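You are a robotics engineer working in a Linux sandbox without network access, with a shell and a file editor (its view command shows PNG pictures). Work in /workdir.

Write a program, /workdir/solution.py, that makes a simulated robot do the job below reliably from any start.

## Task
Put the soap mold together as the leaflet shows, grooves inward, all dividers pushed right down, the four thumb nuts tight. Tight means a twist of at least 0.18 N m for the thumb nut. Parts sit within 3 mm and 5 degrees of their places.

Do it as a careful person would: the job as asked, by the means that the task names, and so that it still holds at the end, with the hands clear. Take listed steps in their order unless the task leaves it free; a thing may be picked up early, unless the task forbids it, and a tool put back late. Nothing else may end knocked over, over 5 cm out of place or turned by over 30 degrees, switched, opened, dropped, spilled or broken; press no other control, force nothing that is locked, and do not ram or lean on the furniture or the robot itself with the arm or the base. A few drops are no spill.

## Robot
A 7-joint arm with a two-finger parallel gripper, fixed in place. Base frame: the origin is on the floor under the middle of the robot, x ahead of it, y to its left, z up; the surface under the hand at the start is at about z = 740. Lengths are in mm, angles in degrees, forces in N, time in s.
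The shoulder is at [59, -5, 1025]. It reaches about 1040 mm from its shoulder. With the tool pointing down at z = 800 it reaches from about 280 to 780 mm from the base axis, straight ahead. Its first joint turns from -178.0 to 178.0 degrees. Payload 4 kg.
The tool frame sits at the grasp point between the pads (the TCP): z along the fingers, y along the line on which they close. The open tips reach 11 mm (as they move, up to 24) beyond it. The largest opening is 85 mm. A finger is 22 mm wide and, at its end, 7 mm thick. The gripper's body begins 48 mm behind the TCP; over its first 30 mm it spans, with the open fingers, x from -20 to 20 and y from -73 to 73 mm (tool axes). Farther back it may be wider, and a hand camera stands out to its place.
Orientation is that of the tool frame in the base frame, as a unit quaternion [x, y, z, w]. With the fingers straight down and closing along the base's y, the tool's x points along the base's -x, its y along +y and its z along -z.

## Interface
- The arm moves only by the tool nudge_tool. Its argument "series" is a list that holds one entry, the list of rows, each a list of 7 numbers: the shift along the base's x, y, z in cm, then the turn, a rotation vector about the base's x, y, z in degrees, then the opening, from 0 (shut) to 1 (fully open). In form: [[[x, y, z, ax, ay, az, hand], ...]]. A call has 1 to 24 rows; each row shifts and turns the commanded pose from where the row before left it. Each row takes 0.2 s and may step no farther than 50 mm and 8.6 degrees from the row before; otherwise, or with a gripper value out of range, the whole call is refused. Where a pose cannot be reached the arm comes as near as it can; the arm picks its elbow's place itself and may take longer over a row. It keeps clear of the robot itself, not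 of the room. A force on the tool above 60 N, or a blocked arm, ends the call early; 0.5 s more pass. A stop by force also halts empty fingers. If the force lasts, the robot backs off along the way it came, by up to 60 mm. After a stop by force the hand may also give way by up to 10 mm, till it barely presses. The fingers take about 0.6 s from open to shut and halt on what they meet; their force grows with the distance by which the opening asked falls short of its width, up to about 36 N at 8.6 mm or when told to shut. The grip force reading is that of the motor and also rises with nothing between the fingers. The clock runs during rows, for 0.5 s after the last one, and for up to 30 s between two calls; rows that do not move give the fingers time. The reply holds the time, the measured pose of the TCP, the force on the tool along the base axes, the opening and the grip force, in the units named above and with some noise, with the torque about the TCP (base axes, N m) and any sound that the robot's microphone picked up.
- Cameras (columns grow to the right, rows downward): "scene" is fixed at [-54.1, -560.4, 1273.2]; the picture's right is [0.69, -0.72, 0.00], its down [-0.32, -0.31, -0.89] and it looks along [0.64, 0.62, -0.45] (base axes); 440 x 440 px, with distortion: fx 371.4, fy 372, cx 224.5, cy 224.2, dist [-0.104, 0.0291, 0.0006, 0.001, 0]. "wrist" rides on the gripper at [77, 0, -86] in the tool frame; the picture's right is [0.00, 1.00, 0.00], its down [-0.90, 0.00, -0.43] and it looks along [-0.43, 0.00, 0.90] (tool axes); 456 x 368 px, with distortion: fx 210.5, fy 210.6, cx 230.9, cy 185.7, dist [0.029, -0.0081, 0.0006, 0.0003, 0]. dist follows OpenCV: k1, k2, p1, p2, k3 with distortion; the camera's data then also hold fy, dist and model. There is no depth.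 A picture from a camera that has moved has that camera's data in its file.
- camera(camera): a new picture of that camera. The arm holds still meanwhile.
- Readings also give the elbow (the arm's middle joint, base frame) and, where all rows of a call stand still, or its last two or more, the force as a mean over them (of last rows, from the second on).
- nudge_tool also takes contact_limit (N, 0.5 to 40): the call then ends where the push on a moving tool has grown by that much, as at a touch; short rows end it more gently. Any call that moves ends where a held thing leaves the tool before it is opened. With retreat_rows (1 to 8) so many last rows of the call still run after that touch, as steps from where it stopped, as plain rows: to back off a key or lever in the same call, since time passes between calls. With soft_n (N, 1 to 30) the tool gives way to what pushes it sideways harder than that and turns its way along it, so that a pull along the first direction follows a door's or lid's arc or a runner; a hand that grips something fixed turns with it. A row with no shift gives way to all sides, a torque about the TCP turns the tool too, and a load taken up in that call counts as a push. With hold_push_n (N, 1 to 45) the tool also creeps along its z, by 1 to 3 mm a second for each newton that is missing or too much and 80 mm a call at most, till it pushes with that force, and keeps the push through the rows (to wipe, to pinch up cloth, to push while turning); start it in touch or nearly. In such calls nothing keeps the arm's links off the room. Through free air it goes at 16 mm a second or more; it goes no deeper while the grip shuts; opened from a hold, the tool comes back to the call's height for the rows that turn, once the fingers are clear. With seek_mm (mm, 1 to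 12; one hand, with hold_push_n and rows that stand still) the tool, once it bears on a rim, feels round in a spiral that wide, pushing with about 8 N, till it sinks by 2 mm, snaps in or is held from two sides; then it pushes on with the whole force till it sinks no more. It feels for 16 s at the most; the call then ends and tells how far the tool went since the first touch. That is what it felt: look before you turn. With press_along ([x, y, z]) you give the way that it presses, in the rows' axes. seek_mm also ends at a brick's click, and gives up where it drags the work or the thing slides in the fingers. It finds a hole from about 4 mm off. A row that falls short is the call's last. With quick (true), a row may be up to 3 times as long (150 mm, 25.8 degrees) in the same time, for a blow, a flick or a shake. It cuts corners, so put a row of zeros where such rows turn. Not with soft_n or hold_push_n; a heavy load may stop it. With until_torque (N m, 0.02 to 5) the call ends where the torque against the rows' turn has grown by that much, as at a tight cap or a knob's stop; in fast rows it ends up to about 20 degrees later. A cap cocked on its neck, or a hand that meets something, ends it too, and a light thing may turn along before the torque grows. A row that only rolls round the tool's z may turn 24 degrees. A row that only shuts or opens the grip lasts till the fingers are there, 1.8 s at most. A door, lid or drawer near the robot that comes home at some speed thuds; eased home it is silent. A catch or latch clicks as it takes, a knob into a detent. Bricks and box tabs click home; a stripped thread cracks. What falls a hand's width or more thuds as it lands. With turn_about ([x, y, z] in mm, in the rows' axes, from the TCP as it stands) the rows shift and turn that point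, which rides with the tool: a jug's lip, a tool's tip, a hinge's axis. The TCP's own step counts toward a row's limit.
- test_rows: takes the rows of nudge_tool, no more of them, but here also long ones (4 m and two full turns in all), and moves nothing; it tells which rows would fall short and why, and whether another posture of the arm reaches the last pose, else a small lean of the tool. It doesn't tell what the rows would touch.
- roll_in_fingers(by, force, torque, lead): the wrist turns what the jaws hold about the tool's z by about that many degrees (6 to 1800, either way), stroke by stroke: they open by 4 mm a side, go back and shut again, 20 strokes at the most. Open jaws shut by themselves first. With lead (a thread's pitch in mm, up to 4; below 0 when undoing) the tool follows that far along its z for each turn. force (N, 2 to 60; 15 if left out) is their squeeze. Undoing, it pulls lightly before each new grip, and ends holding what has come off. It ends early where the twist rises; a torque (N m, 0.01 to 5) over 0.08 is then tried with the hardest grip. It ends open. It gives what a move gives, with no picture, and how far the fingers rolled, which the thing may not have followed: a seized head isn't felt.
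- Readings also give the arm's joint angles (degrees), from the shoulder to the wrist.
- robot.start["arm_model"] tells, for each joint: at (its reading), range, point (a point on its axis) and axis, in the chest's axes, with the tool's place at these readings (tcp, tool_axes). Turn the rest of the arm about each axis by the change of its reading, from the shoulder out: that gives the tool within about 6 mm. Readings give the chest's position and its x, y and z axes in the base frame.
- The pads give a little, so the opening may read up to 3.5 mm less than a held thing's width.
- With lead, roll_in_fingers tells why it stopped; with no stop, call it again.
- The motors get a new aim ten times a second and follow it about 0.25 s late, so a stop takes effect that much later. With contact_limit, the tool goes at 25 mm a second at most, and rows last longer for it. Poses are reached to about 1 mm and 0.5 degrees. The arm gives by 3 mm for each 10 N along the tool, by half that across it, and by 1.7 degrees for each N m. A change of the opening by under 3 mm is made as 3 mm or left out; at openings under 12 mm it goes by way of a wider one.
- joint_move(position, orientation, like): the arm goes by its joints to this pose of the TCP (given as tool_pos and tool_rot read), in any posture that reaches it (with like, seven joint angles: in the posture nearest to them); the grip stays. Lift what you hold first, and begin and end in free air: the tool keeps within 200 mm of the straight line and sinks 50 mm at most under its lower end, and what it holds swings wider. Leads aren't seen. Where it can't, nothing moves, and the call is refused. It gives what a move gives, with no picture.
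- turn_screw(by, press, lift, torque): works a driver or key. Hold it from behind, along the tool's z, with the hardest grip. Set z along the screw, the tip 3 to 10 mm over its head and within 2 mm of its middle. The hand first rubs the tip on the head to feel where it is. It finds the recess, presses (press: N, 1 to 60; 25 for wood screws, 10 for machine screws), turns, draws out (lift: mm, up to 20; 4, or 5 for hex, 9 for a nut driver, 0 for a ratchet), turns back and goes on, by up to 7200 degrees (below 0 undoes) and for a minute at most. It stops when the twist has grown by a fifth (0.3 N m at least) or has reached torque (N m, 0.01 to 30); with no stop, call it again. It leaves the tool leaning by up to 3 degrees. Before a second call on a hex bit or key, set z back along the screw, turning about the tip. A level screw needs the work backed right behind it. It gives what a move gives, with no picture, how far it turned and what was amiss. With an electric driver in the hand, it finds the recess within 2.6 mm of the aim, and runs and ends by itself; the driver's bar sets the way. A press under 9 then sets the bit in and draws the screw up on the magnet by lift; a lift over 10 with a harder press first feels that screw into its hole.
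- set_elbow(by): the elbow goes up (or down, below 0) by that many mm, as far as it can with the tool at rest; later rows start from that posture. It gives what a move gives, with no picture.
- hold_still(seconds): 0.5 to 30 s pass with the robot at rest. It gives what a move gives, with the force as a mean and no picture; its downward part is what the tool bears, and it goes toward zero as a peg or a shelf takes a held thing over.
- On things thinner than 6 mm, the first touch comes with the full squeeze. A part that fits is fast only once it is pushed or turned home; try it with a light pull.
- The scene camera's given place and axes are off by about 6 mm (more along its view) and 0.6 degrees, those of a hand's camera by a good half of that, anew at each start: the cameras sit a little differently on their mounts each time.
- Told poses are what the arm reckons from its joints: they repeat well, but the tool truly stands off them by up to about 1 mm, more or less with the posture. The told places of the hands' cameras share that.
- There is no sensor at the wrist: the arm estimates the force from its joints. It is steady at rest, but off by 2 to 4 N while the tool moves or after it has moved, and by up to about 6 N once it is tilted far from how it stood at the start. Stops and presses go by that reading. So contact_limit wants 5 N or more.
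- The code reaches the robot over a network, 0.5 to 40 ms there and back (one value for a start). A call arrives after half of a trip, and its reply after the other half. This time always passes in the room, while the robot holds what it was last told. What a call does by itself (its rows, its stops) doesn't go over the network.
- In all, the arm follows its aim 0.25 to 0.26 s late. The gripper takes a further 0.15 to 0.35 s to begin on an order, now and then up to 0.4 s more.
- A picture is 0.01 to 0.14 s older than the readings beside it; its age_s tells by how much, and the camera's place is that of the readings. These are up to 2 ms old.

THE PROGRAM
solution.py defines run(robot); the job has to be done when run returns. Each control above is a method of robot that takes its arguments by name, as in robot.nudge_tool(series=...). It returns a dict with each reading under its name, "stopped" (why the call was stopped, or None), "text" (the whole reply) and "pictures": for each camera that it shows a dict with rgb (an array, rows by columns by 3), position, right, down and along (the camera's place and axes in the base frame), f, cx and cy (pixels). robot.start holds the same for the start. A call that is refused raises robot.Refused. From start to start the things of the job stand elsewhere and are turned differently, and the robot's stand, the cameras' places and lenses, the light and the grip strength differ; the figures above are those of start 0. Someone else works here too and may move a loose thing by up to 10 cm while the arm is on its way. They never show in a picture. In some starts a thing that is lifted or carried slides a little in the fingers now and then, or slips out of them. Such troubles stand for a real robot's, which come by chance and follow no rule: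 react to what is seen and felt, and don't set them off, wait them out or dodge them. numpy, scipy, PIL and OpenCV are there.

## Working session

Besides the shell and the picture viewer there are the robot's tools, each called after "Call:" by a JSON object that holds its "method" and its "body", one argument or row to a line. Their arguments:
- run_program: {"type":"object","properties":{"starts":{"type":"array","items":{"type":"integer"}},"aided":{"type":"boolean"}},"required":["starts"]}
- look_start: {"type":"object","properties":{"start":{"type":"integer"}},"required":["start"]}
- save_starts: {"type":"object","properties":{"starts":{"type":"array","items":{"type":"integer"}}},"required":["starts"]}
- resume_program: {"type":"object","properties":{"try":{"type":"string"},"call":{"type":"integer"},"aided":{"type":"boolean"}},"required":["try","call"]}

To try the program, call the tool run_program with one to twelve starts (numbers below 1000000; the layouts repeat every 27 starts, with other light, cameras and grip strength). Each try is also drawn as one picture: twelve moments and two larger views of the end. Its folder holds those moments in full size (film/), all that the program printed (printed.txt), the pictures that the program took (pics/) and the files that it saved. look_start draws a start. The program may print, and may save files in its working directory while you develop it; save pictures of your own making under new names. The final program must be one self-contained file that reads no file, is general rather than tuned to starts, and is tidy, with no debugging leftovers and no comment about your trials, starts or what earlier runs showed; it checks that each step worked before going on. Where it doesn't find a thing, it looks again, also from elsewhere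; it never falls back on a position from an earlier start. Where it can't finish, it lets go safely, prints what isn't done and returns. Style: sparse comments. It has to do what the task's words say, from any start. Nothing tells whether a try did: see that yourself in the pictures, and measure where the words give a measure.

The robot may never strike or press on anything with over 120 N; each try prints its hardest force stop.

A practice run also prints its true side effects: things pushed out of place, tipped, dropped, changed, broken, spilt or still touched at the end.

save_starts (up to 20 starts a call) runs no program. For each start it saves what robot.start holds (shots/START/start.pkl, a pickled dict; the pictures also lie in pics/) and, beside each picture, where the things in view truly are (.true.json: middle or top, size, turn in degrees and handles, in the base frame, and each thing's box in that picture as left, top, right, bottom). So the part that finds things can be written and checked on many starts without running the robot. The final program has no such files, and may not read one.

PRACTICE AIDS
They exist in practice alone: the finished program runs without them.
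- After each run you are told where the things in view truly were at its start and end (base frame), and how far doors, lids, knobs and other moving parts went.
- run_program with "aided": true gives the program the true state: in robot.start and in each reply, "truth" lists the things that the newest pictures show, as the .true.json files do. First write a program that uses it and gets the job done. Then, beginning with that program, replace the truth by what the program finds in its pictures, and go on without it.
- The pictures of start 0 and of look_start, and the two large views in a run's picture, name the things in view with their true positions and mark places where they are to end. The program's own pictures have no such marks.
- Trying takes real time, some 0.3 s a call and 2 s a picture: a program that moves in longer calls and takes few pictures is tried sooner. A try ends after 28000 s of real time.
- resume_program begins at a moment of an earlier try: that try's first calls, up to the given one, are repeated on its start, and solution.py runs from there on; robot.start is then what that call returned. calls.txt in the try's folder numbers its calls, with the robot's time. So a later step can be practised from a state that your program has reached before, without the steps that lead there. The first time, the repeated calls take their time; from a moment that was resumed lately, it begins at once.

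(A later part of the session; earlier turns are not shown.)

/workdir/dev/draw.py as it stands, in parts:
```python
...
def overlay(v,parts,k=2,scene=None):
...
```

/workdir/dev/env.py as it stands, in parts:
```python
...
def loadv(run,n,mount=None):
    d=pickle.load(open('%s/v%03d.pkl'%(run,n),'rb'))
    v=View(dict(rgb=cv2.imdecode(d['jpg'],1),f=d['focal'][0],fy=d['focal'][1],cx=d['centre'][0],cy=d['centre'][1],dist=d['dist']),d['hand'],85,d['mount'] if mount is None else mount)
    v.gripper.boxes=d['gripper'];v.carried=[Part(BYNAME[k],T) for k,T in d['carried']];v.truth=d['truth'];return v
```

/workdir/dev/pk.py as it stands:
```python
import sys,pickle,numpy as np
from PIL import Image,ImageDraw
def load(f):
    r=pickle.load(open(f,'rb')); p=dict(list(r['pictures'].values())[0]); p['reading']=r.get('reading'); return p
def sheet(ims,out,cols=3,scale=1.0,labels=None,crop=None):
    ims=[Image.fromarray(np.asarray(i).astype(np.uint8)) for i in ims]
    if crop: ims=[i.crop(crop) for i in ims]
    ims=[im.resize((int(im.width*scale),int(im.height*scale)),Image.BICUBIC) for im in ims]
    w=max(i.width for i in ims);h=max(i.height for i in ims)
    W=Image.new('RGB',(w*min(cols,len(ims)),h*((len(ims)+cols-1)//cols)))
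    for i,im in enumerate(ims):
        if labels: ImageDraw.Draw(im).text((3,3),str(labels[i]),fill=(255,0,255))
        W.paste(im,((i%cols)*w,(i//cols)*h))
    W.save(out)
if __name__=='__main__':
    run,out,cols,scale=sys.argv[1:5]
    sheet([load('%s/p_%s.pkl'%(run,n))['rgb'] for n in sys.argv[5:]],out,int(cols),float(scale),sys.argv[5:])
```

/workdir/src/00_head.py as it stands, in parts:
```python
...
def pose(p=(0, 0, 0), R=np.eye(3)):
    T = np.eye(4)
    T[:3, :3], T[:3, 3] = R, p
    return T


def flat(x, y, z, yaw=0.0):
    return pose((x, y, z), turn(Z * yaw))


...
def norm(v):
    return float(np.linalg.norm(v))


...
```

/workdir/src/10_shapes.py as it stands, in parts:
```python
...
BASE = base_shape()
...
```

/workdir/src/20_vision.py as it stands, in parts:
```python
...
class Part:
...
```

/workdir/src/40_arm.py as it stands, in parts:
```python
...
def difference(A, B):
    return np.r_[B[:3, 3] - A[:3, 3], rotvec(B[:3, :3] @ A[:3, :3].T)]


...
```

```bash
cd /workdir; cut -c1-230 runs/011_start9/log.txt | grep -v "cand\|view " 
```

```text
  23 base base [550.1  96.4 749. ] yaw -89.83 rp [-0. -0.] sup 0.72/1568 | true d [ 0.1  0.4 -0. ] yaw -90 tilt 0 mount [ 2.57 -0.29  1.61 -0.41 -0.27  0.05]
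  38   loose side [514.6 296.7 749.5] yaw -179.92 rp [ 0.  -0.1] sup 0.88/1416 | true d [-0.3  0.7  1. ] yaw 180 tilt 0
  38   loose side [514.8 352.  749.1] yaw 0.11 rp [0.3 0. ] sup 0.87/1141 | true d [-0.1  0.8  0.6] yaw 0 tilt 0
  38   loose end [515.2 452.9 748.7] yaw 0.06 rp [ 0.9 -0.2] sup 0.88/446 | true d [0.1 1.5 0.1] yaw 0 tilt 0
  38   loose end [515.  407.7 748.9] yaw -179.86 rp [-0.9  0.1] sup 0.84/812 | true d [-0.   1.4  0.4] yaw 180 tilt 0
  38   loose long divider [ 514.7 -141.2  750.1] yaw 0.08 rp [-0.1 -0.1] sup 0.83/582 | true d [-0.4  0.8  1.6] yaw 0 tilt 0
  38   loose long divider [ 514.6 -103.8  749.9] yaw 0.05 rp [-1.   0.2] sup 0.79/789 | true d [-0.3  0.6  1.4] yaw 0 tilt 0
  38   loose cross divider [ 516.4 -179.3  750.1] yaw 0.08 rp [-0.2 -0.1] sup 0.75/452 | true d [1.3 0.8 1.6] yaw 0 tilt 0
  38   loose cross divider [ 516.5 -217.   750.3] yaw 0.09 rp [ 0.  -0.1] sup 0.68/483 | true d [1.4 1.  1.8] yaw 0 tilt 0
  38   loose cross divider [ 514.9 -255.   750.7] yaw 0.09 rp [-0.3  0.1] sup 0.65/358 | true d [-0.   1.1  2.2] yaw 0 tilt 0
  38   loose batten [566.  515.  748.4] yaw 166.53 rp [-1.   0.4] sup 0.92/441 | true d [-0.1  1.9 -0.6] yaw 77 tilt 0
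  38   loose batten [ 517.7 -388.5  746.8] yaw 146.20 rp [-4.2 -2.7] sup 0.91/261 | true d [0.7 1.1 1.8] yaw -124 tilt 4
  38   loose nut [347.1 203.7 749.2] yaw -0.00 rp [ 0.3 -1.4] sup 0.77/399 | true d [-0.   0.6  0.7] yaw 66 tilt 0
  38   loose nut [407.5  10.3 749.6] yaw -0.04 rp [ 2.8 -1.5] sup 0.68/340 | true d [0.3 0.9 1.1] yaw -135 tilt 0
  38   loose nut [333.3  56.4 744.2] yaw -1.12 rp [  9.5 -13.5] sup 0.55/374 | true d [-1.5  0.2  1.4] yaw 56 tilt 23
  38   loose nut [335.6 110.3 743.7] yaw -0.08 rp [ 1.6 -5.2] sup 0.52/416 | true d [-0.1  0.1  1.2] yaw 125 tilt 17
  38 === seat 0 side call 24
  51   near side [515.5 297.3 749.3] yaw 180.00 rp [-0.1  0.3] sup 0.85/328 | true d [0.4 1.2 0.8] yaw 180 tilt 0
  51   level side [515.6 297.1 749.1] yaw -179.98 rp [-0.  0.] sup 0.86/329 | true d [0.6 1.1 0.6] yaw 180 tilt 0 True
  51   plan [-35.    0.   41.6   0.    0.  180. ] 36.0
  54   above side [515.2 296.8 748.5] yaw -180.00 rp [-0.  0.] sup 0.94/121 | true d [ 0.2  0.8 -0. ] yaw 180 tilt 0
  54   found side [515.2 296.8 748.6] yaw -180.00 rp [-0.  0.] sup 0.88/452 | true d [0.2 0.8 0.1] yaw 180 tilt 0
  57   at grasp [551.  297.2 790.9] err [0.8  0.4  0.69] [-0.01  0.15  0.11] F [-1.8, 0.2, -0.4] [-0.01, -0.26, -0.01] w 35.9 0.0 
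  59   gripped [550.5 297.  790.8] err [0.3  0.2  0.59] [0.11 0.04 0.11] F [1.5, 1.7, 1.0] [-0.31, -0.08, 0.0] w 20.0 39.8 
  59   grip adopt [ 0.02 -0.56 -0.03 -0.   -0.04 -0.12] sup 0.68/81
  65   hover [458.2 131.8 890.9] err [-0.02  0.35 -0.34] [-0.08  0.24 -0.12] F [-2.0, 0.5, -5.0] [-0.12, -0.22, -0.03] w 20.0 39.9 
  65   grip loose [ 0.3   0.26  0.19 -0.04  0.29  0.06] sup 0.79/85
  65   track mold [552.4  97.1 748.1] yaw -89.87 rp [-0. -0.] sup 0.78/133 | true d [ 2.4  1.1 -0.9] yaw -90 tilt 0 moved [-0.65  2.24 -0.85 -0.01 -0.04 -0.03]
  66    tip 1 (0, 0) lag [-0.59  0.49] F [-1.6  1.4 -3.9] lat [ 0.33 -0.25  0.24]
  67    tip 0 (0, 0) lag [ 3.89 -0.17] F [-1.6  4.1 -0.7] lat [-0.24 -0.36  0.16]
  69    tip 0 (0.3, 0.7) lag [ 3.65 -0.04] F [-1.8  2.1 -2. ] lat [ 0.1  -0.17  0.24]
  70    tip 0 (0.3, -0.7) lag [-0.28 -0.31] F [-2.8  2.2 -1.9] lat [-0.89 -0.68  0.07]
  73    sink (0, 0) level 50.9 lag [0. 0.] F [-2.1 -0.5 -1.8] stopped in row 8: the force on the tool changed by as much as was asked; the commanded pose now lies on the row's line, as far along as the tool got 
  75    sink (0.3, 0.7) level 51.3 lag [0. 0.] F [-5.9  0.1 -2.3] stopped in row 3: the force on the tool changed by as much as was asked; the commanded pose now lies on the row's line, as far along as the tool got 
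  77    sink (0.3, -0.7) level 51.3 lag [0. 0.] F [-2.8 -0.9 -1.2] stopped in row 3: the force on the tool changed by as much as was asked; the commanded pose now lies on the row's line, as far along as the tool got 
  80    sink (0.9, 0) level 51.4 lag [0. 0.] F [-3.8  1.5  0.8] stopped in row 4: the force on the tool changed by as much as was asked; the commanded pose now lies on the row's line, as far along as the tool got 
  82    sink (0.9, 1.4) level 51.3 lag [0. 0.] F [-5.7  0.1  1. ] stopped in row 4: the force on the tool changed by as much as was asked; the commanded pose now lies on the row's line, as far along as the tool got 
  84    sink (0.9, -1.4) level 51.3 lag [0. 0.] F [-2.2  2.5 -0.9] stopped in row 3: the force on the tool changed by as much as was asked; the commanded pose now lies on the row's line, as far along as the tool got 
  87    sink (1.6, 0.5) level 51.2 lag [0. 0.] F [-2.8  3.7 -0.8] stopped in row 3: the force on the tool changed by as much as was asked; the commanded pose now lies on the row's line, as far along as the tool got 
  89    sink (1.6, -0.5) level 51.0 lag [0. 0.] F [-4.9  4.2 -0.1] stopped in row 3: the force on the tool changed by as much as was asked; the commanded pose now lies on the row's line, as far along as the tool got 
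  91    sink (-1.2, 0) level 50.8 lag [0. 0.] F [-1.4  0.5 -2.8] stopped in row 3: the force on the tool changed by as much as was asked; the commanded pose now lies on the row's line, as far along as the tool got 
  93    sink (1.0, 2.1) level 50.8 lag [0. 0.] F [-4.   0.7 -0.6] stopped in row 4: the force on the tool changed by as much as was asked; the commanded pose now lies on the row's line, as far along as the tool got 
  99    sink (1.0, -2.1) level 0.2 lag [0. 0.] F [-1.3  0.5 -1.5] stopped in row 20: the force on the tool changed by as much as was asked; the commanded pose now lies on the row's line, as far along as the tool got 
 101    press level 0.2 lag [7. 7.] F [-3.3 -0.7 10.1]
 110   track mold [551.7  96.3 748.8] yaw -89.87 rp [-0. -0.] sup 0.76/1014 | true d [ 0.8  0.3 -0.2] yaw -90 tilt 0 moved [ 0.8  -0.64  0.64 -0.04 -0.02 -0.  ]
 110    rel side           [ 0.15 -0.11  0.46 -0.03 -0.21 -0.02] sup 0.93/395
 110 === seat 1 side call 71
 115   near side [515.2 352.8 750. ] yaw 0.12 rp [ 0.7 -0.2] sup 0.77/288 | true d [0.1 1.6 1.5] yaw 0 tilt 0
 115   level side [515.5 352.3 749.1] yaw 0.14 rp [ 0. -0.] sup 0.79/288 | true d [0.5 1.3 0.6] yaw 0 tilt 0 True
 115   plan [35.   0.  41.6  0.   0.   0. ] 36.0
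 118   above side [515.6 351.8 748.7] yaw -0.00 rp [ 0.  -0.1] sup 0.89/126 | true d [0.6 0.8 0.2] yaw 0 tilt 0
 118   found side [515.6 351.7 748.8] yaw 0.03 rp [ 0. -0.] sup 0.82/415 | true d [0.6 0.7 0.3] yaw 0 tilt 0
 121   at grasp [551.  350.9 789.5] err [ 0.45 -0.83 -0.97] [-0.13 -0.07 -0.26] F [-1.1, 0.2, -3.0] [-0.1, -0.22, -0.02] w 36.4 0.0 
 123   gripped [551.  351.4 790.7] err [ 0.45 -0.33  0.23] [-0.13 -0.07 -0.26] F [-1.7, 0.2, -1.5] [-0.03, -0.37, -0.02] w 20.0 40.0 
 123   grip adopt [-0.02  0.34  0.07  0.   -0.05 -0.02] sup 0.75/81
 128   hover [644.6 131.8 890. ] err [ 0.38 -0.25 -0.51] [ 0.22 -0.08 -0.33] F [-3.6, 2.1, -1.2] [-0.33, -0.46, -0.09] w 20.0 39.7 
 128   grip loose [ 0.25 -0.2  -1.04 -0.02 -0.57  0.08] sup 0.85/83
 128   track mold [549.7  96.3 747.9] yaw -89.91 rp [ 0. -0.] sup 0.82/187 | true d [-1.3  0.3 -1.1] yaw -90 tilt 0 moved [-0.   -2.02 -0.85  0.01 -0.03 -0.06]
 129    tip 0 (0, 0) lag [ 0.59 -0.77] F [ 0.9  0.9 -1.6] lat [ 0.22 -0.29 -0.43]
 131    tip 1 (0, 0) lag [-0.44 -0.33] F [-0.8  2.3 -2.4] lat [-0.52 -0.25 -0.27]
 137    sink (0, 0) level 1.1 lag [4.96 5.07] F [-1.3  0.   6.1]  
 138    press level 1.1 lag [6.86 7.25] F [-4.3 -1.4 10.5]
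 148   track mold [551.1  96.5 748.4] yaw -89.90 rp [0.1 0. ] sup 0.87/1429 | true d [ 0.   0.5 -0.6] yaw -90 tilt 0 moved [-0.19  1.41  0.51  0.07  0.01  0.02]
 148    rel side           [ 0.21 -0.1   0.73 -0.19 -0.41 -0.  ] sup 0.90/388
 148    rel side           [ 0.39 -0.27  0.18 -0.62 -0.03 -0.01] sup 0.91/561
 148 === seat 2 end call 97
 152   near end [515.3 407.4 749.6] yaw -179.89 rp [-0.2 -0.1] sup 0.88/314 | true d [0.3 1.3 1.1] yaw 180 tilt 0
 152   level end [515.3 407.4 749.3] yaw -179.95 rp [0. 0.] sup 0.84/256 | true d [0.3 1.4 0.8] yaw 180 tilt 0 True
 152   plan [  0.     0.    41.95   0.     0.   180.  ] 26.0
 155   above end [515.6 406.5 749.4] yaw 179.92 rp [0. 0.] sup 0.94/113 | true d [0.6 0.5 0.9] yaw 180 tilt 0
 155   found end [515.5 406.5 749.4] yaw 179.95 rp [0. 0.] sup 0.87/370 | true d [0.5 0.5 0.9] yaw 180 tilt 0
 159   at grasp [515.9 406.1 790.6] err [ 0.37 -0.4  -0.77] [-0.32  0.02  0.16] F [-2.0, 0.6, -1.1] [-0.28, -0.23, -0.03] w 26.5 0.1 
 160   gripped [516.6 406.  791.6] err [ 1.07 -0.5   0.23] [-0.21  0.02  0.16] F [-3.1, 0.6, -3.1] [-0.04, -0.44, -0.08] w 9.9 40.2 
 160   grip adopt [ 0.13 -0.08  0.07  0.    0.01 -0.16] sup 0.78/47
 165   hover [552.  211.3 866. ] err [-0.03 -0.44  0.4 ] [-0.23 -0.26 -0.35] F [-1.8, 0.1, -2.8] [-0.18, -0.38, -0.04] w 9.9 39.6 
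 165   grip loose [-0.05  0.09 -1.63 -0.    0.01  0.27] sup 0.77/47
 165   track mold [551.6  95.9 748.5] yaw -89.98 rp [-0.  0.] sup 0.77/102 | true d [ 0.6 -0.1 -0.5] yaw -90 tilt 0 moved [ 0.39  0.56 -0.02 -0.    0.01 -0.07]
 166    tip 1 (0, 0) lag [-0.42 -0.38] F [1.  1.5 0.9] lat [-0.52  0.48 -0.28]
 167    tip 0 (0, 0) lag [-0.47 -0.73] F [-1.5  1.6 -0.7] lat [-0.23  0.65 -0.17]
 172    sink (0, 0) level 3.2 lag [0. 0.] F [-0.8  0.9 -0.3] stopped in row 17: the force on the tool changed by as much as was asked; the commanded pose now lies on the row's line, as far along as the tool got 
 175    sink (0.3, 0.7) level 2.9 lag [0. 0.] F [-1.8 -0.5  0.2] stopped in row 4: the force on the tool changed by as much as was asked; the commanded pose now lies on the row's line, as far along as the tool got 
 177    sink (0.3, -0.7) level 3.1 lag [0. 0.] F [0.2 1.6 0.1] stopped in row 4: the force on the tool changed by as much as was asked; the commanded pose now lies on the row's line, as far along as the tool got 
 179    sink (0.9, 0) level 3.0 lag [0. 0.] F [-0.3  0.8 -0.5] stopped in row 4: the force on the tool changed by as much as was asked; the commanded pose now lies on the row's line, as far along as the tool got 
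 182    sink (0.9, 1.4) level 3.1 lag [0. 0.] F [-1.   1.1 -1.5] stopped in row 4: the force on the tool changed by as much as was asked; the commanded pose now lies on the row's line, as far along as the tool got 
 185    sink (0.9, -1.4) level 3.0 lag [0. 0.] F [ 0.5  0.9 -2.7] stopped in row 4: the force on the tool changed by as much as was asked; the commanded pose now lies on the row's line, as far along as the tool got 
 187    sink (1.6, 0.5) level 3.0 lag [0. 0.] F [ 1.5  0.4 -0.6] stopped in row 4: the force on the tool changed by as much as was asked; the commanded pose now lies on the row's line, as far along as the tool got 
 190    sink (1.6, -0.5) level 3.0 lag [0. 0.] F [ 0.1  0.4 -0.2] stopped in row 4: the force on the tool changed by as much as was asked; the commanded pose now lies on the row's line, as far along as the tool got 
 192    sink (-1.2, 0) level 2.9 lag [0. 0.] F [-2.6  0.2  0.7] stopped in row 4: the force on the tool changed by as much as was asked; the commanded pose now lies on the row's line, as far along as the tool got 
 195    sink (1.0, 2.1) level 3.0 lag [0. 0.] F [ 0.1  1.1 -1.5] stopped in row 4: the force on the tool changed by as much as was asked; the commanded pose now lies on the row's line, as far along as the tool got 
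 197    sink (1.0, -2.1) level 2.7 lag [0. 0.] F [ 1.1  0.5 -2.3] stopped in row 4: the force on the tool changed by as much as was asked; the commanded pose now lies on the row's line, as far along as the tool got 
 199    sink (-1.2, 1.2) level 2.7 lag [0. 0.] F [-1.   0.5 -0.3] stopped in row 4: the force on the tool changed by as much as was asked; the commanded pose now lies on the row's line, as far along as the tool got 
 202    sink (-1.2, -1.2) level 2.7 lag [0. 0.] F [-0.5 -1.2 -0.9] stopped in row 4: the force on the tool changed by as much as was asked; the commanded pose now lies on the row's line, as far along as the tool got 
 204    sink (2.5, 0) level 2.8 lag [0. 0.] F [-1.   0.5 -1.5] stopped in row 4: the force on the tool changed by as much as was asked; the commanded pose now lies on the row's line, as far along as the tool got 
 207    sink (-2.2, 0) level 2.7 lag [0. 0.] F [-2.4 -0.7 -1.6] stopped in row 4: the force on the tool changed by as much as was asked; the commanded pose now lies on the row's line, as far along as the tool got 
 207 TROUBLE the end does not go down
```

```bash
cd /workdir; cut -c1-230 runs/011_start11/log.txt | grep -v "cand" | tail -50; echo ------; cut -c1-230 runs/011_start6/log.txt | grep -v "cand" | tail -50
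```

```text
  36   loose side [673.5 302.  749.1] yaw -179.34 rp [-0.1  0.2] sup 0.78/1487 | true d [ 1.5 -0.   0.6] yaw -179 tilt 0
  36   loose side [672.2 356.7 749.2] yaw 0.73 rp [0.2 0.2] sup 0.72/1201 | true d [ 1.2 -0.3  0.7] yaw 1 tilt 0
  36   loose end [671.2 457.2 749.2] yaw 0.73 rp [ 0.4 -0.1] sup 0.79/584 | true d [1.2 0.  0.7] yaw 1 tilt 0
  36   loose end [671.7 413.1 749.2] yaw -179.20 rp [-1.6 -0.1] sup 0.74/763 | true d [0.7 0.4 0.7] yaw -179 tilt 0
  36   loose long divider [678.4 -99.3 749.4] yaw 0.80 rp [-1.5  0.1] sup 0.72/855 | true d [-0.5 -0.7  0.9] yaw 1 tilt 0
  36   loose long divider [ 678.6 -136.2  750.2] yaw 0.74 rp [0.3 0.2] sup 0.74/604 | true d [-1.3 -0.3  1.7] yaw 1 tilt 0
  36   loose cross divider [ 681.3 -250.1  750. ] yaw 0.65 rp [-0.1  0.3] sup 0.66/394 | true d [-0.6 -0.   1.5] yaw 1 tilt 0
  36   loose cross divider [ 682.1 -211.6  748.6] yaw 0.23 rp [ 0.4 -2.2] sup 0.58/476 | true d [0.2 0.3 0.1] yaw 1 tilt 0
  36   loose cross divider [ 681.  -173.3  748.6] yaw 0.05 rp [ 0.6 -1.8] sup 0.54/437 | true d [0.3 0.4 0.1] yaw 1 tilt 0
  36   loose batten [633.7 518.3 749.8] yaw -1.27 rp [ 3.  -0.2] sup 0.81/552 | true d [0.6 1.  0.8] yaw -91 tilt 0
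  36   loose batten [ 654.8 -394.2  744.7] yaw 62.57 rp [ 1.  -2.1] sup 0.62/262 | true d [ 0.8 -0.4 -1.3] yaw -27 tilt 3
  36   loose nut [551.4 135.1 748.7] yaw -0.00 rp [ 0.4 -1. ] sup 0.66/469 | true d [1.2 0.1 0.2] yaw -89 tilt 0
  36   loose nut [537.3  53.  748.6] yaw -0.02 rp [ 1.6 -1.3] sup 0.61/431 | true d [0.2 0.8 0.1] yaw -96 tilt 0
  36   loose nut [519.6 198.3 748.7] yaw -0.04 rp [ 2.  -2.3] sup 0.61/369 | true d [1.3 1.  0.2] yaw 110 tilt 0
  36   loose nut [482.3  97.  740.4] yaw 0.00 rp [-0.1  2.1] sup 0.61/388 | true d [0.5 0.  0.9] yaw 157 tilt 0
  36 === seat 0 side call 24
  47       view 13 call 26
  49       view 14 call 28
  49   near side [673.9 302.2 748.7] yaw -179.22 rp [-0.1 -0.1] sup 0.81/415 | true d [2.  0.1 0.2] yaw -179 tilt 0
  49   level side [673.9 302.1 748.8] yaw -179.23 rp [-0. -0.] sup 0.81/419 | true d [1.9 0.1 0.3] yaw -179 tilt 0 True
  49   plan [-33.03   0.    43.17  15.69  -0.   179.32] 36.0
  51       view 15 call 30
  51   above side [673.5 302.3 748.2] yaw -179.27 rp [-0.2 -0. ] sup 0.83/127 | true d [ 1.5  0.3 -0.3] yaw -179 tilt 0
  51   found side [673.5 302.2 748.3] yaw -179.26 rp [-0. -0.] sup 0.81/547 | true d [ 1.5  0.2 -0.2] yaw -179 tilt 0
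  55   at grasp [706.4 302.6 790.6] err [-0.17 -0.02 -0.82] [0.11 0.12 0.19] F [-0.4, -0.2, 0.9] [0.24, -0.15, 0.08] w 36.0 0.0 
  56   gripped [706.3 302.4 791.7] err [-0.27 -0.22  0.28] [0.11 0.12 0.19] F [-0.2, -0.6, 0.6] [0.11, -0.12, -0.02] w 20.0 44.7 
  56       view 16 call 34
  56   grip adopt [-0.03 -0.71  0.01 -0.    0.01 -0.25] sup 0.94/74
  62   hover [619.3 133.6 892.2] err [-0.04  0.14 -0.26] [ 0.03  0.25 -0.14] F [0.2, 0.8, 0.0] [0.15, -0.11, -0.05] w 20.0 44.7 
  62       view 17 call 37
  62   grip loose [-0.07  0.34 -0.38 -0.    0.24  0.16] sup 0.97/74
  62   track mold [711.3 101.6 748.9] yaw -89.05 rp [-0. -0.] sup 0.46/131 | true d [ 0.3 -0.4 -0.1] yaw -89 tilt 0 moved [ 0.43 -0.23 -0.17 -0.   -0.01  0.15]
  65       view 18 call 39
  67       view 19 call 41
  67   track mold [711.6 102.2 749.2] yaw -89.26 rp [-0.  -0.1] sup 0.72/721 | true d [0.6 0.2 0.2] yaw -89 tilt 0 moved [-0.14  0.07  0.18 -0.05 -0.05 -0.07]
  71   hover [619.8 133.4 892.2] err [ 0.25 -0.4  -0.45] [ 0.27  0.02 -0.25] F [0.2, -1.3, 0.4] [0.29, -0.2, 0.07] w 20.0 44.8 
  71       view 20 call 43
  71   grip loose [-0.02  0.38 -0.22  0.01  0.14  0.16] sup 0.97/74
  71   track mold [711.7 101.3 749.1] yaw -88.99 rp [0. 0.] sup 0.47/130 | true d [ 0.7 -0.7  0.1] yaw -89 tilt 0 moved [ 0.99 -0.04 -0.15  0.    0.    0.27]
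  74       view 21 call 45
  76       view 22 call 47
  76   track mold [711.3 102.4 749.4] yaw -89.22 rp [-0.1 -0. ] sup 0.70/722 | true d [0.4 0.4 0.4] yaw -89 tilt 0 moved [-0.11 -0.38  0.17 -0.05 -0.04  0.04]
  79   hover [619.6 133.7 892.4] err [ 0.38 -0.23 -0.43] [ 0.03 -0.06 -0.3 ] F [0.4, 0.1, 0.2] [0.09, -0.17, 0.12] w 20.0 45.0 
  79       view 23 call 49
  79   grip loose [-0.08  0.39 -0.37  0.    0.15  0.15] sup 0.94/74
  79   track mold [711.2 101.6 749.3] yaw -89.03 rp [-0. -0.] sup 0.49/130 | true d [ 0.2 -0.4  0.3] yaw -89 tilt 0 moved [ 0.88 -0.15 -0.14 -0.   -0.    0.19]
  83       view 24 call 51
  84       view 25 call 53
  84   track mold [711.4 102.2 749.5] yaw -89.26 rp [-0. -0.] sup 0.69/721 | true d [0.5 0.3 0.5] yaw -89 tilt 0 moved [ 0.21  0.03  0.09 -0.04 -0.04 -0.04]
  84 TROUBLE the mold keeps moving
------
  38   loose side [623.4 448.6 749. ] yaw -0.13 rp [0.4 0.1] sup 0.74/1177 | true d [0.5 0.4 0.5] yaw 0 tilt 0
  38   loose end [623.7 549.3 748.8] yaw -0.22 rp [0.7 0.2] sup 0.88/447 | true d [0.7 1.  0.2] yaw 0 tilt 0
  38   loose end [623.5 504.5 748.7] yaw 179.87 rp [-1.2 -0.2] sup 0.83/593 | true d [0.5 1.  0.2] yaw -180 tilt 0
  38   loose long divider [622.1  -6.7 749.9] yaw -0.23 rp [-0.9  0.1] sup 0.64/871 | true d [-1.8  0.6  1.4] yaw 0 tilt 0
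  38   loose long divider [621.6 -43.9 750.3] yaw -0.10 rp [0.4 0.4] sup 0.61/620 | true d [-2.3  1.   1.8] yaw 0 tilt 0
  38   loose cross divider [ 623.4 -158.1  749.8] yaw -0.11 rp [-0.3  0.3] sup 0.69/451 | true d [-0.5  1.   1.3] yaw 0 tilt 0
  38   loose cross divider [623.5 -82.  750.1] yaw -0.11 rp [0.2 0.4] sup 0.63/479 | true d [-0.4  0.9  1.6] yaw 0 tilt 0
  38   loose cross divider [ 623.9 -119.7  749.1] yaw -0.40 rp [ 0.2 -0.8] sup 0.59/491 | true d [-0.4  1.2  0.6] yaw 0 tilt 0
  38   loose batten [ 664.4 -305.1  744. ] yaw 36.23 rp [ 2.9 -1.9] sup 0.86/406 | true d [ 0.4  0.6 -1. ] yaw 127 tilt 4
  38   loose batten [534.7 644.8 744.4] yaw 24.91 rp [-1.   0.7] sup 0.50/512 | true d [ 0.8  1.9 -3.6] yaw 115 tilt 8
  38   loose nut [911.4 433.8 742.4] yaw 90.33 rp [  3.9 -61. ] sup 0.54/102 | true d [446.  168.3 -10. ] yaw 75 tilt 0
  38   loose nut [ 829.1 -272.9  741.9] yaw -0.37 rp [-7.6  5.5] sup 0.55/119 | true d [ 304.8 -389.9   -6.7] yaw 180 tilt 0
  38   loose nut [644.  781.8 749.5] yaw 90.05 rp [ 0.6 37.6] sup 0.45/62 | true d [178.1 527.3  -0.6] yaw 75 tilt 0
  38   loose nut [526.1 124.1 747.3] yaw -90.44 rp [ 4.  18.9] sup 0.49/454 | true d [ 0.5  3.7 -1.6] yaw 180 tilt 0
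  38 === seat 0 side call 24
  47       view 13 call 26
  49       view 14 call 28
  49   near side [624.1 393.8 748.3] yaw 179.75 rp [-0.2 -0.2] sup 0.86/325 | true d [ 1.2  0.7 -0.2] yaw -180 tilt 0
  49   level side [624.  393.6 748.8] yaw 179.75 rp [-0. -0.] sup 0.85/325 | true d [1.  0.6 0.3] yaw -180 tilt 0 True
  49   plan [-33.03   0.    43.17  15.69  -0.   179.32] 36.0
  52       view 15 call 30
  52   above side [624.4 393.8 748.3] yaw 179.68 rp [-0.2 -0.1] sup 0.88/129 | true d [ 1.4  0.7 -0.2] yaw -180 tilt 0
  52   found side [624.3 393.6 748.5] yaw 179.70 rp [-0. -0.] sup 0.86/454 | true d [ 1.4  0.6 -0. ] yaw -180 tilt 0
  55   at grasp [657.  393.4 791.3] err [-0.39 -0.05 -0.34] [-0.09  0.23 -0.28] F [1.2, 0.6, 0.4] [0.04, 0.19, 0.08] w 36.0 0.2 
  56   gripped [657.  393.5 791.7] err [-0.39  0.05  0.06] [ 0.01  0.23 -0.15] F [1.4, 0.5, 0.9] [0.05, 0.19, 0.15] w 20.0 22.5 
  56       view 16 call 34
  56   grip adopt [ 0.37 -0.06 -0.11 -0.01 -0.04  0.05] sup 0.90/77
  62   hover [567.2 226.1 892.7] err [ 0.06 -0.51  0.31] [ 0.08  0.04 -0.15] F [1.2, 0.9, -2.7] [-0.02, 0.19, 0.25] w 20.0 23.5 
  62       view 17 call 37
  62   grip loose [ 0.1   0.04  0.14 -0.05  0.01 -0.11] sup 0.96/77
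  62   track mold [659.4 193.  748.4] yaw -90.07 rp [-0. -0.] sup 0.68/134 | true d [ 0.4  0.  -0.6] yaw -90 tilt 0 moved [ 0.31  0.21 -0.68 -0.   -0.02  0.13]
  64    tip 1 (0, 0) lag [-0.25 -0.65] F [ 1.5  0.3 -1.3] lat [-0.14 -0.39 -0.03]
  65    tip 0 (0, 0) lag [ 0.02 -0.33] F [ 0.9  1.2 -2.1] lat [0.16 0.22 0.04]
  68    sink (0, 0) level 51.4 lag [0. 0.] F [2.  1.1 0.6] stopped in row 9: the force on the tool changed by as much as was asked; the commanded pose now lies on the row's line, as far along as the tool got 
  70    sink (0.3, 0.7) level 51.0 lag [0. 0.] F [1.2 2.4 0. ] stopped in row 4: the force on the tool changed by as much as was asked; the commanded pose now lies on the row's line, as far along as the tool got 
  73    sink (0.3, -0.7) level 50.7 lag [0. 0.] F [2.  1.4 0.8] stopped in row 4: the force on the tool changed by as much as was asked; the commanded pose now lies on the row's line, as far along as the tool got 
  75    sink (0.9, 0) level 50.7 lag [0. 0.] F [2.2 1.7 0.9] stopped in row 4: the force on the tool changed by as much as was asked; the commanded pose now lies on the row's line, as far along as the tool got 
  78    sink (0.9, 1.4) level 50.7 lag [0. 0.] F [-1.   1.6 -0.4] stopped in row 4: the force on the tool changed by as much as was asked; the commanded pose now lies on the row's line, as far along as the tool got 
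  80    sink (0.9, -1.4) level 50.6 lag [0. 0.] F [0.8 1.7 0.5] stopped in row 4: the force on the tool changed by as much as was asked; the commanded pose now lies on the row's line, as far along as the tool got 
  83    sink (1.6, 0.5) level 50.9 lag [0. 0.] F [0.2 2.5 1.5] stopped in row 4: the force on the tool changed by as much as was asked; the commanded pose now lies on the row's line, as far along as the tool got 
  85    sink (1.6, -0.5) level 50.9 lag [0. 0.] F [0.7 3.1 0.7] stopped in row 4: the force on the tool changed by as much as was asked; the commanded pose now lies on the row's line, as far along as the tool got 
  88    sink (-1.2, 0) level 51.0 lag [0. 0.] F [0.8 1.3 2. ] stopped in row 4: the force on the tool changed by as much as was asked; the commanded pose now lies on the row's line, as far along as the tool got 
  90    sink (1.0, 2.1) level 51.0 lag [0. 0.] F [-2.  -0.5  1.2] stopped in row 4: the force on the tool changed by as much as was asked; the commanded pose now lies on the row's line, as far along as the tool got 
  93    sink (1.0, -2.1) level 44.7 lag [0. 0.] F [ 2.5  1.2 -0.3] stopped in row 6: the force on the tool changed by as much as was asked; the commanded pose now lies on the row's line, as far along as the tool got 
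  95    sink (-1.2, 1.2) level 45.0 lag [0. 0.] F [-0.1 -1.8  1.3] stopped in row 4: the force on the tool changed by as much as was asked; the commanded pose now lies on the row's line, as far along as the tool got 
  98    sink (-1.2, -1.2) level 45.3 lag [0. 0.] F [ 1.3 -0.3  0.6] stopped in row 4: the force on the tool changed by as much as was asked; the commanded pose now lies on the row's line, as far along as the tool got 
 100    sink (2.5, 0) level 45.2 lag [0. 0.] F [-1.   1.4  0.4] stopped in row 4: the force on the tool changed by as much as was asked; the commanded pose now lies on the row's line, as far along as the tool got 
 103    sink (-2.2, 0) level 45.1 lag [0. 0.] F [-1.2 -0.2  0.8] stopped in row 4: the force on the tool changed by as much as was asked; the commanded pose now lies on the row's line, as far along as the tool got 
 103       view 18 call 70
 103 TROUBLE the side does not go down
```

```bash
cd /workdir; grep -n "view\|hover" runs/011_start9/log.txt | cut -c1-60 | tail -22; cat dev/env.py dev/vw.py dev/draw.py; ls runs/011_start9 runs/011_start9/film | head -70
```

```text
67:  51       view 14 call 28
71:  54       view 15 call 30
76:  59       view 16 call 34
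78:  65   hover [458.2 131.8 890.9] err [-0.02  0.35 -0.34] 
79:  65       view 17 call 37
98: 109       view 18 call 69
99: 110       view 19 call 71
103: 113       view 20 call 73
104: 115       view 21 call 75
108: 118       view 22 call 77
113: 123       view 23 call 81
115: 128   hover [644.6 131.8 890. ] err [ 0.38 -0.25 -0.51]
116: 128       view 24 call 84
123: 146       view 25 call 95
124: 148       view 26 call 97
129: 151       view 27 call 99
130: 152       view 28 call 101
134: 155       view 29 call 103
139: 160       view 30 call 107
141: 165   hover [552.  211.3 866. ] err [-0.03 -0.44  0.4 ]
142: 165       view 31 call 110
162: 207       view 32 call 143
import glob,sys,os,json
os.chdir('/workdir');sys.path.insert(0,'dev')
for f in sorted(glob.glob('src/[0-8]*.py'))+['dev/dbg.py','dev/draw.py']: exec(compile(open(f).read(),f,'exec'))
from pk import sheet
from PIL import Image
BYNAME={s.name:s for s in (BASE,SIDE,END,LONG,CROSS,BATTEN,NUT)}
def loadv(run,n,mount=None):
    d=pickle.load(open('%s/v%03d.pkl'%(run,n),'rb'))
    v=View(dict(rgb=cv2.imdecode(d['jpg'],1),f=d['focal'][0],fy=d['focal'][1],cx=d['centre'][0],cy=d['centre'][1],dist=d['dist']),d['hand'],85,d['mount'] if mount is None else mount)
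    v.gripper.boxes=d['gripper'];v.carried=[Part(BYNAME[k],T) for k,T in d['carried']];v.truth=d['truth'];return v
import sys,pickle,cv2,glob
sys.path.insert(0,'/workdir/dev')
from pk import sheet
# vw.py cols scale run:n,n,n ...
ims=[];lab=[]
for a in sys.argv[3:]:
    r,ns=a.split(':');r=glob.glob('/workdir/runs/*'+r)[0]
    for n in ns.split(','): ims.append(cv2.imdecode(pickle.load(open('%s/v%03d.pkl'%(r,int(n)),'rb'))['jpg'],1));lab.append(r.split('/')[-1]+' '+n)
sheet(ims,'/workdir/v/a.png',int(sys.argv[1]),float(sys.argv[2]),lab)
np.set_printoptions(precision=2,suppress=True,linewidth=200)
def show(p,tag=''):
    R=turn(-Z*yaw_of(p.T))@p.T[:3,:3]
    print(tag,p.shape.name,p.T[:3,3],'yaw %.2f'%yaw_of(p.T),'rp',rotvec(R)[:2],'sup %.2f/%d'%(p.support,p.seen),'sd',p.spread)
def overlay(v,parts,k=2,scene=None):
    im=cv2.resize(np.clip(255*(v.rgb/255)**.8,0,255).astype(np.uint8),None,fx=k,fy=k,interpolation=cv2.INTER_CUBIC)
    for p in parts:
        _,_,uv,n=v.outline(p,scene or parts)
        if not len(uv): continue
        o,s=v.edges(uv,n,1.5)
        for q,a,b in zip(uv,o,s):
            cv2.circle(im,tuple(int(x) for x in np.round(((q+.5)*k-.5)*16)),16,(0,255,0) if abs(a)<.75 and b>.8 else (255,0,255),-1,cv2.LINE_AA,4)
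    return im
runs/011_start9:
calls.txt
film
film.png
log.txt
pics
printed.txt
solution.py
v001.pkl
v002.pkl
v003.pkl
v004.pkl
v005.pkl
v006.pkl
v007.pkl
v008.pkl
v009.pkl
v010.pkl
v011.pkl
v012.pkl
v013.pkl
v014.pkl
v015.pkl
v016.pkl
v017.pkl
v018.pkl
v019.pkl
v020.pkl
v021.pkl
v022.pkl
v023.pkl
v024.pkl
v025.pkl
v026.pkl
v027.pkl
v028.pkl
v029.pkl
v030.pkl
v031.pkl
v032.pkl

runs/011_start9/film:
00_0s.png
01_16s.png
02_37s.png
03_55s.png
04_73s.png
05_85s.png
06_105s.png
07_118s.png
08_146s.png
09_165s.png
10_195s.png
11_207s.png
```

```bash
cd /workdir; cat > dev/t7.py <<'E'
exec(open('dev/env.py').read())
r='runs/011_start9'
base=Part(BASE,flat(550.1,96.4,749,-89.83))
ims=[]
for n,b in ((17,flat(550.1,96.4,749,-89.83)),(24,flat(551.3,96.3,749,-89.87)),(31,flat(551.1,96.4,749,-89.9))):
    v=loadv(r,n);base=Part(BASE,b)
    ims.append(overlay(v,[base]+v.carried))
v=loadv('runs/011_start11',17);ims.append(overlay(v,[Part(BASE,flat(711.5,102.2,749,-89.2))]+v.carried))
sheet(ims,'v/a.png',2,1)
E
python3 dev/t7.py
```

```text
(no output)
```

View /workdir/v/a.png

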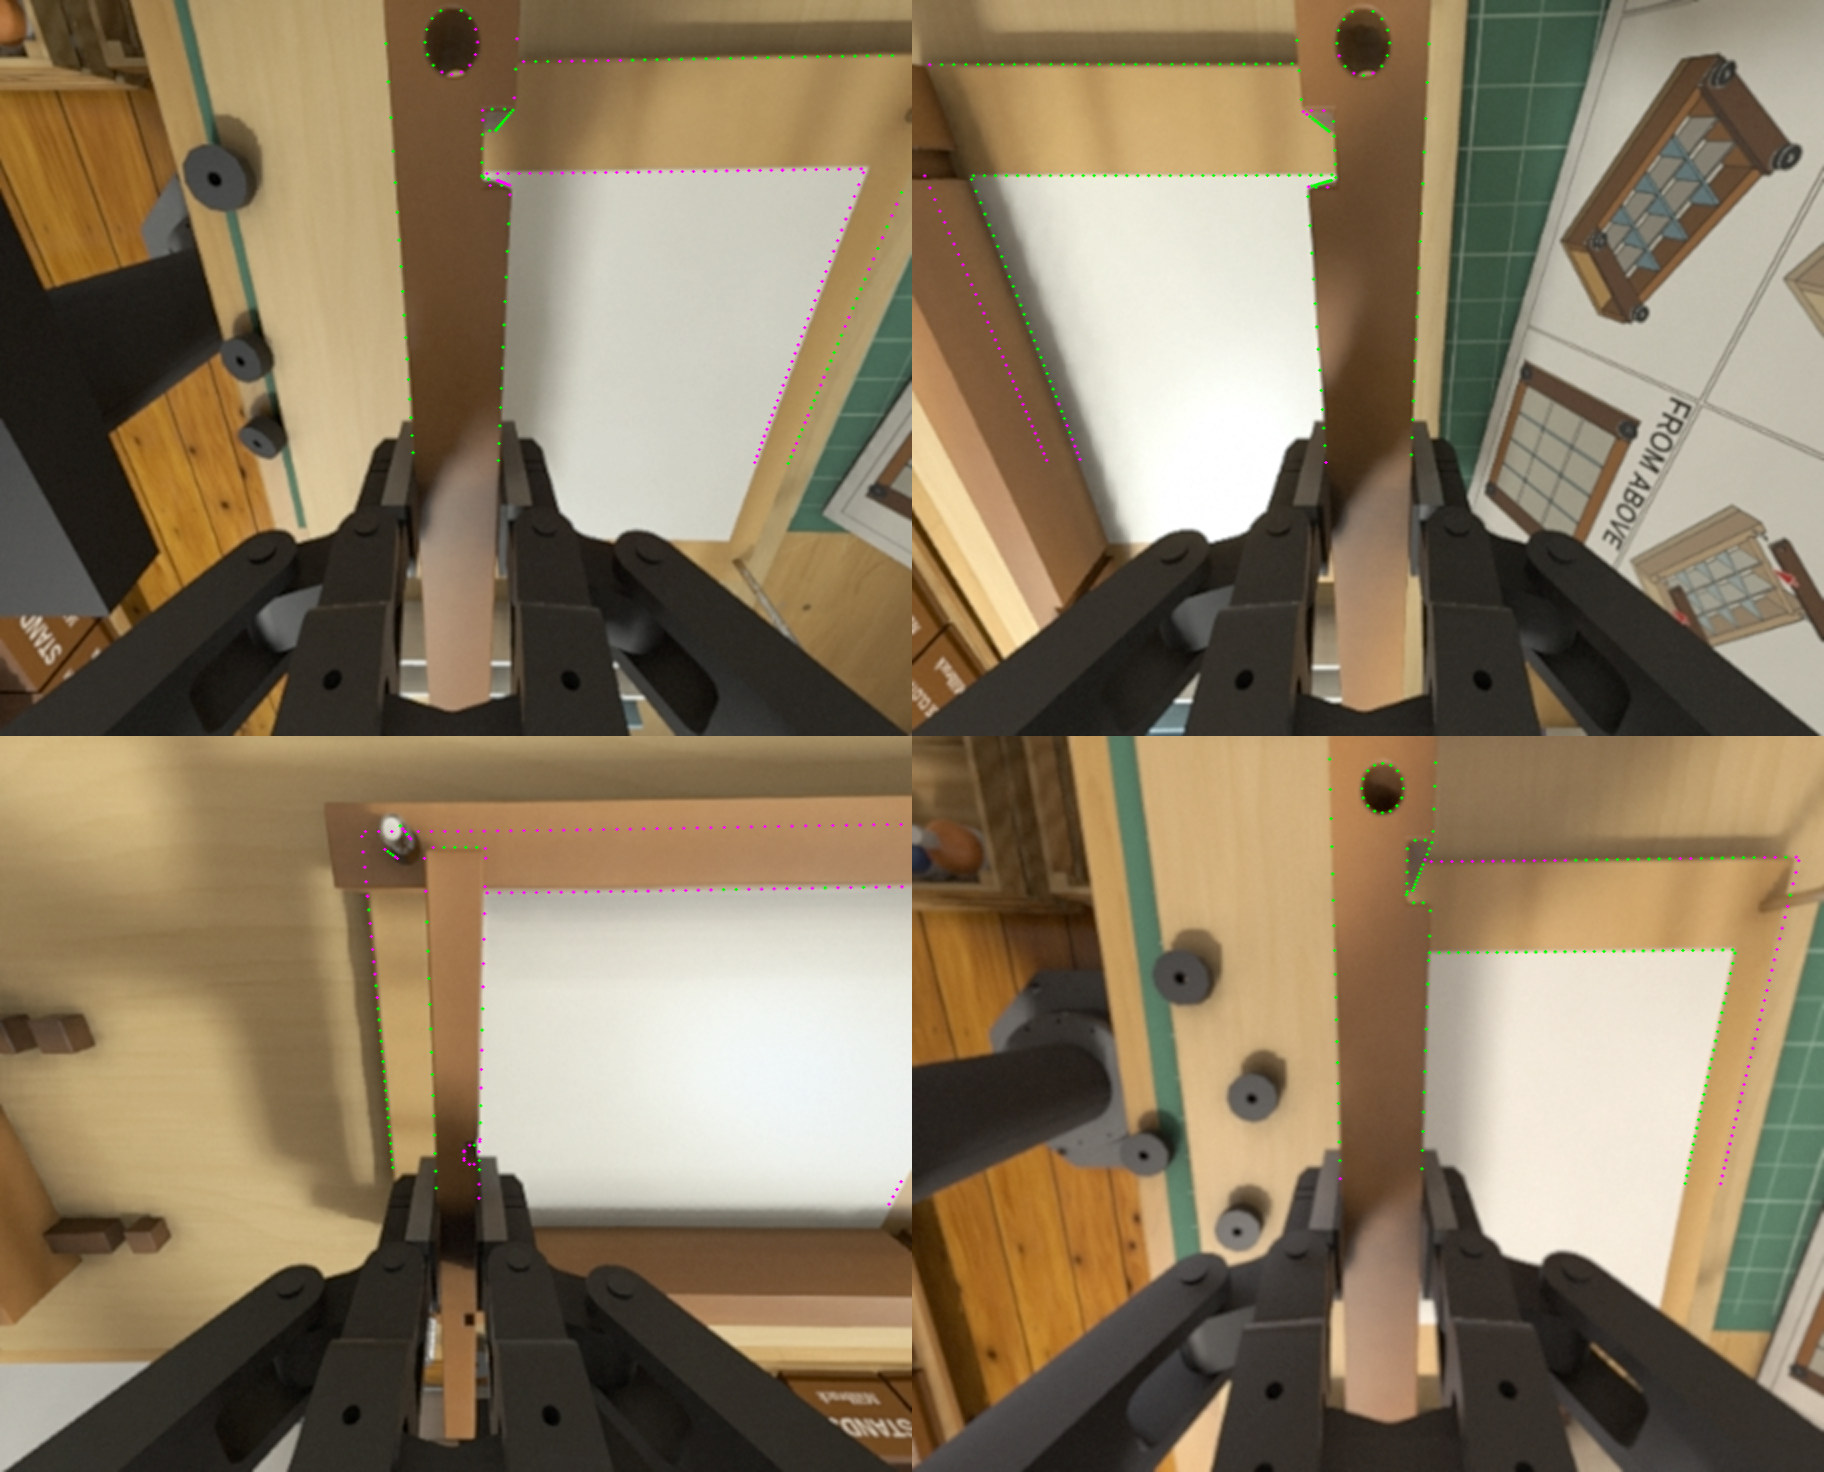

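```bash
cd /workdir; ls runs/011_start9/pics | head -5; cat runs/011_start9/pics/$(ls runs/011_start9/pics | grep json | sed -n 3p); echo; sed -n 30,42p runs/011_start9/calls.txt | cut -c1-200
```

```text
000_scene.json
000_scene.png
000_wrist.json
000_wrist.png
003_wrist.json
{"position": [532.8, 78.9, 1128.6], "right": [-0.0002, -1.0, -0.0042], "down": [-1.0, 0.0001, 0.0104], "along": [-0.0104, 0.0042, -1.0], "f": 210.5, "cx": 230.9, "cy": 185.7, "fy": 210.6, "dist": [0.029, -0.0081, 0.0006, 0.0003, 0], "model": "radial", "age_s": 0.04}
30 54.2 s camera
31 55.4 s nudge_tool
32 57.8 s nudge_tool
33 59.6 s nudge_tool
34 59.6 s camera
35 61.1 s nudge_tool
36 65.0 s nudge_tool
37 65.0 s camera
38 66.4 s nudge_tool
39 67.7 s nudge_tool
40 69.0 s nudge_tool
41 70.3 s nudge_tool
42 71.0 s nudge_tool
```

```bash
cd /workdir; ls runs/011_start9/pics | tr '\n' ' '; cat > dev/t7.py <<'E'
exec(open('dev/env.py').read())
def camT(j):
    u,_,vt=np.linalg.svd(np.array([j[k] for k in ('right','down','along')]).T);return pose(j['position'],u@vt)
r='runs/011_start9'
js=sorted(glob.glob(r+'/pics/*wrist.json'))
J=[json.load(open(f)) for f in js]
M=None
for n in range(1,33):
    d=pickle.load(open('%s/v%03d.pkl'%(r,n),'rb'))
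    if M is None: M=d['mount']
    E=d['hand']@M
    j=min(J[1:],key=lambda j:norm(np.array(j['position'])-E[:3,3]))
    print(n,d['call'],difference(E,camT(j)),j['age_s'],j['f'])
E
python3 dev/t7.py
```

```text
000_scene.json 000_scene.png 000_wrist.json 000_wrist.png 003_wrist.json 003_wrist.png 005_wrist.json 005_wrist.png 008_wrist.json 008_wrist.png 010_wrist.json 010_wrist.png 013_wrist.json 013_wrist.png 015_wrist.json 015_wrist.png 017_wrist.json 017_wrist.png 020_wrist.json 020_wrist.png 022_wrist.json 022_wrist.png 024_wrist.json 024_wrist.png 027_wrist.json 027_wrist.png 029_wrist.json 029_wrist.png 032_wrist.json 032_wrist.png 034_wrist.json 034_wrist.png 036_wrist.json 036_wrist.png 041_wrist.json 041_wrist.png 045_wrist.json 045_wrist.png 084_wrist.json 084_wrist.png 087_wrist.json 087_wrist.png 089_wrist.json 089_wrist.png 091_wrist.json 091_wrist.png 094_wrist.json 094_wrist.png 098_wrist.json 098_wrist.png 102_wrist.json 102_wrist.png 115_wrist.json 115_wrist.png 117_wrist.json 117_wrist.png 119_wrist.json 119_wrist.png 121_wrist.json 121_wrist.png 124_wrist.json 124_wrist.png 128_wrist.json 128_wrist.png 132_wrist.json 132_wrist.png 169_wrist.json 169_wrist.png 1 2 [-1.92 -1.89 -0.6   0.13  0.12  0.04] 0.04 210.5
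2 4 [ 0.19 -1.1  -0.27 -0.   -0.03  0.08] 0.023 210.5
3 6 [-2.19 -1.19 -0.67 -0.01  0.01 -0.02] 0.046 210.5
4 8 [-1.18  0.66  0.17  0.07 -0.04  0.11] 0.042 210.5
5 10 [-1.64 -1.49  0.21  0.03  0.02  0.03] 0.041 210.5
6 12 [-2.02 -1.3  -0.6   0.09  0.11  0.1 ] 0.017 210.5
7 14 [-1.94 -1.27 -0.54  0.04  0.08  0.03] 0.021 210.5
8 16 [-1.6  -1.66 -0.39  0.04  0.16  0.07] 0.036 210.5
9 18 [-1.49 -1.91 -0.3   0.05  0.06  0.11] 0.048 210.5
10 20 [-1.42 -1.6  -0.36 -0.05  0.06  0.09] 0.036 210.5
11 22 [-1.18 -2.07 -0.58 -0.01 -0.01  0.1 ] 0.024 210.5
12 24 [-1.51 -1.98 -0.25  0.06  0.11  0.03] 0.045 210.5
13 26 [-1.55 -2.02 -0.53  0.1   0.15  0.14] 0.043 210.5
14 28 [-1.66 -1.95 -0.5   0.03  0.11  0.06] 0.041 210.5
15 30 [-1.14 -1.65 -0.09  0.06  0.06  0.03] 0.023 210.5
16 34 [-1.37 -1.38 -0.05  0.02  0.07  0.03] 0.02 210.5
17 37 [ 0.65 -1.19 -0.24 -0.05  0.1  -0.03] 0.023 210.5
18 69 [-1.75 -1.93 -0.55  0.02  0.11 -0.03] 0.021 210.5
19 71 [-2.06 -1.55 -0.58  0.09  0.14  0.04] 0.042 210.5
20 73 [-1.21 -2.22 -0.73  0.    0.14 -0.01] 0.024 210.5
21 75 [-1.42 -1.6  -0.56 -0.03  0.1   0.03] 0.022 210.5
22 77 [-1.43 -1.47 -0.25  0.08  0.17  0.04] 0.044 210.5
23 81 [-1.41 -1.65  0.    0.11  0.07  0.05] 0.037 210.5
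24 84 [ 0.49 -1.42  0.13  0.01  0.01 -0.04] 0.047 210.5
25 95 [ 0.17 -0.35 -0.7   0.12 -0.14  0.11] 0.021 210.5
26 97 [-0.03 -0.57 -1.33  0.23 -0.1  -0.04] 0.042 210.5
27 99 [-1.46 -1.73 -0.28 -0.01  0.06  0.12] 0.047 210.5
28 101 [-1.3  -1.96 -0.41 -0.05  0.11  0.05] 0.035 210.5
29 103 [-1.47 -1.5   0.26  0.11  0.04  0.09] 0.017 210.5
30 107 [-1.47 -1.58 -0.24  0.08  0.1   0.07] 0.047 210.5
31 110 [-1.23 -1.63 -0.15  0.11  0.13  0.03] 0.03 210.5
32 143 [-1.4  -1.5  -0.    0.06  0.17  0.03] 0.019 210.5
```

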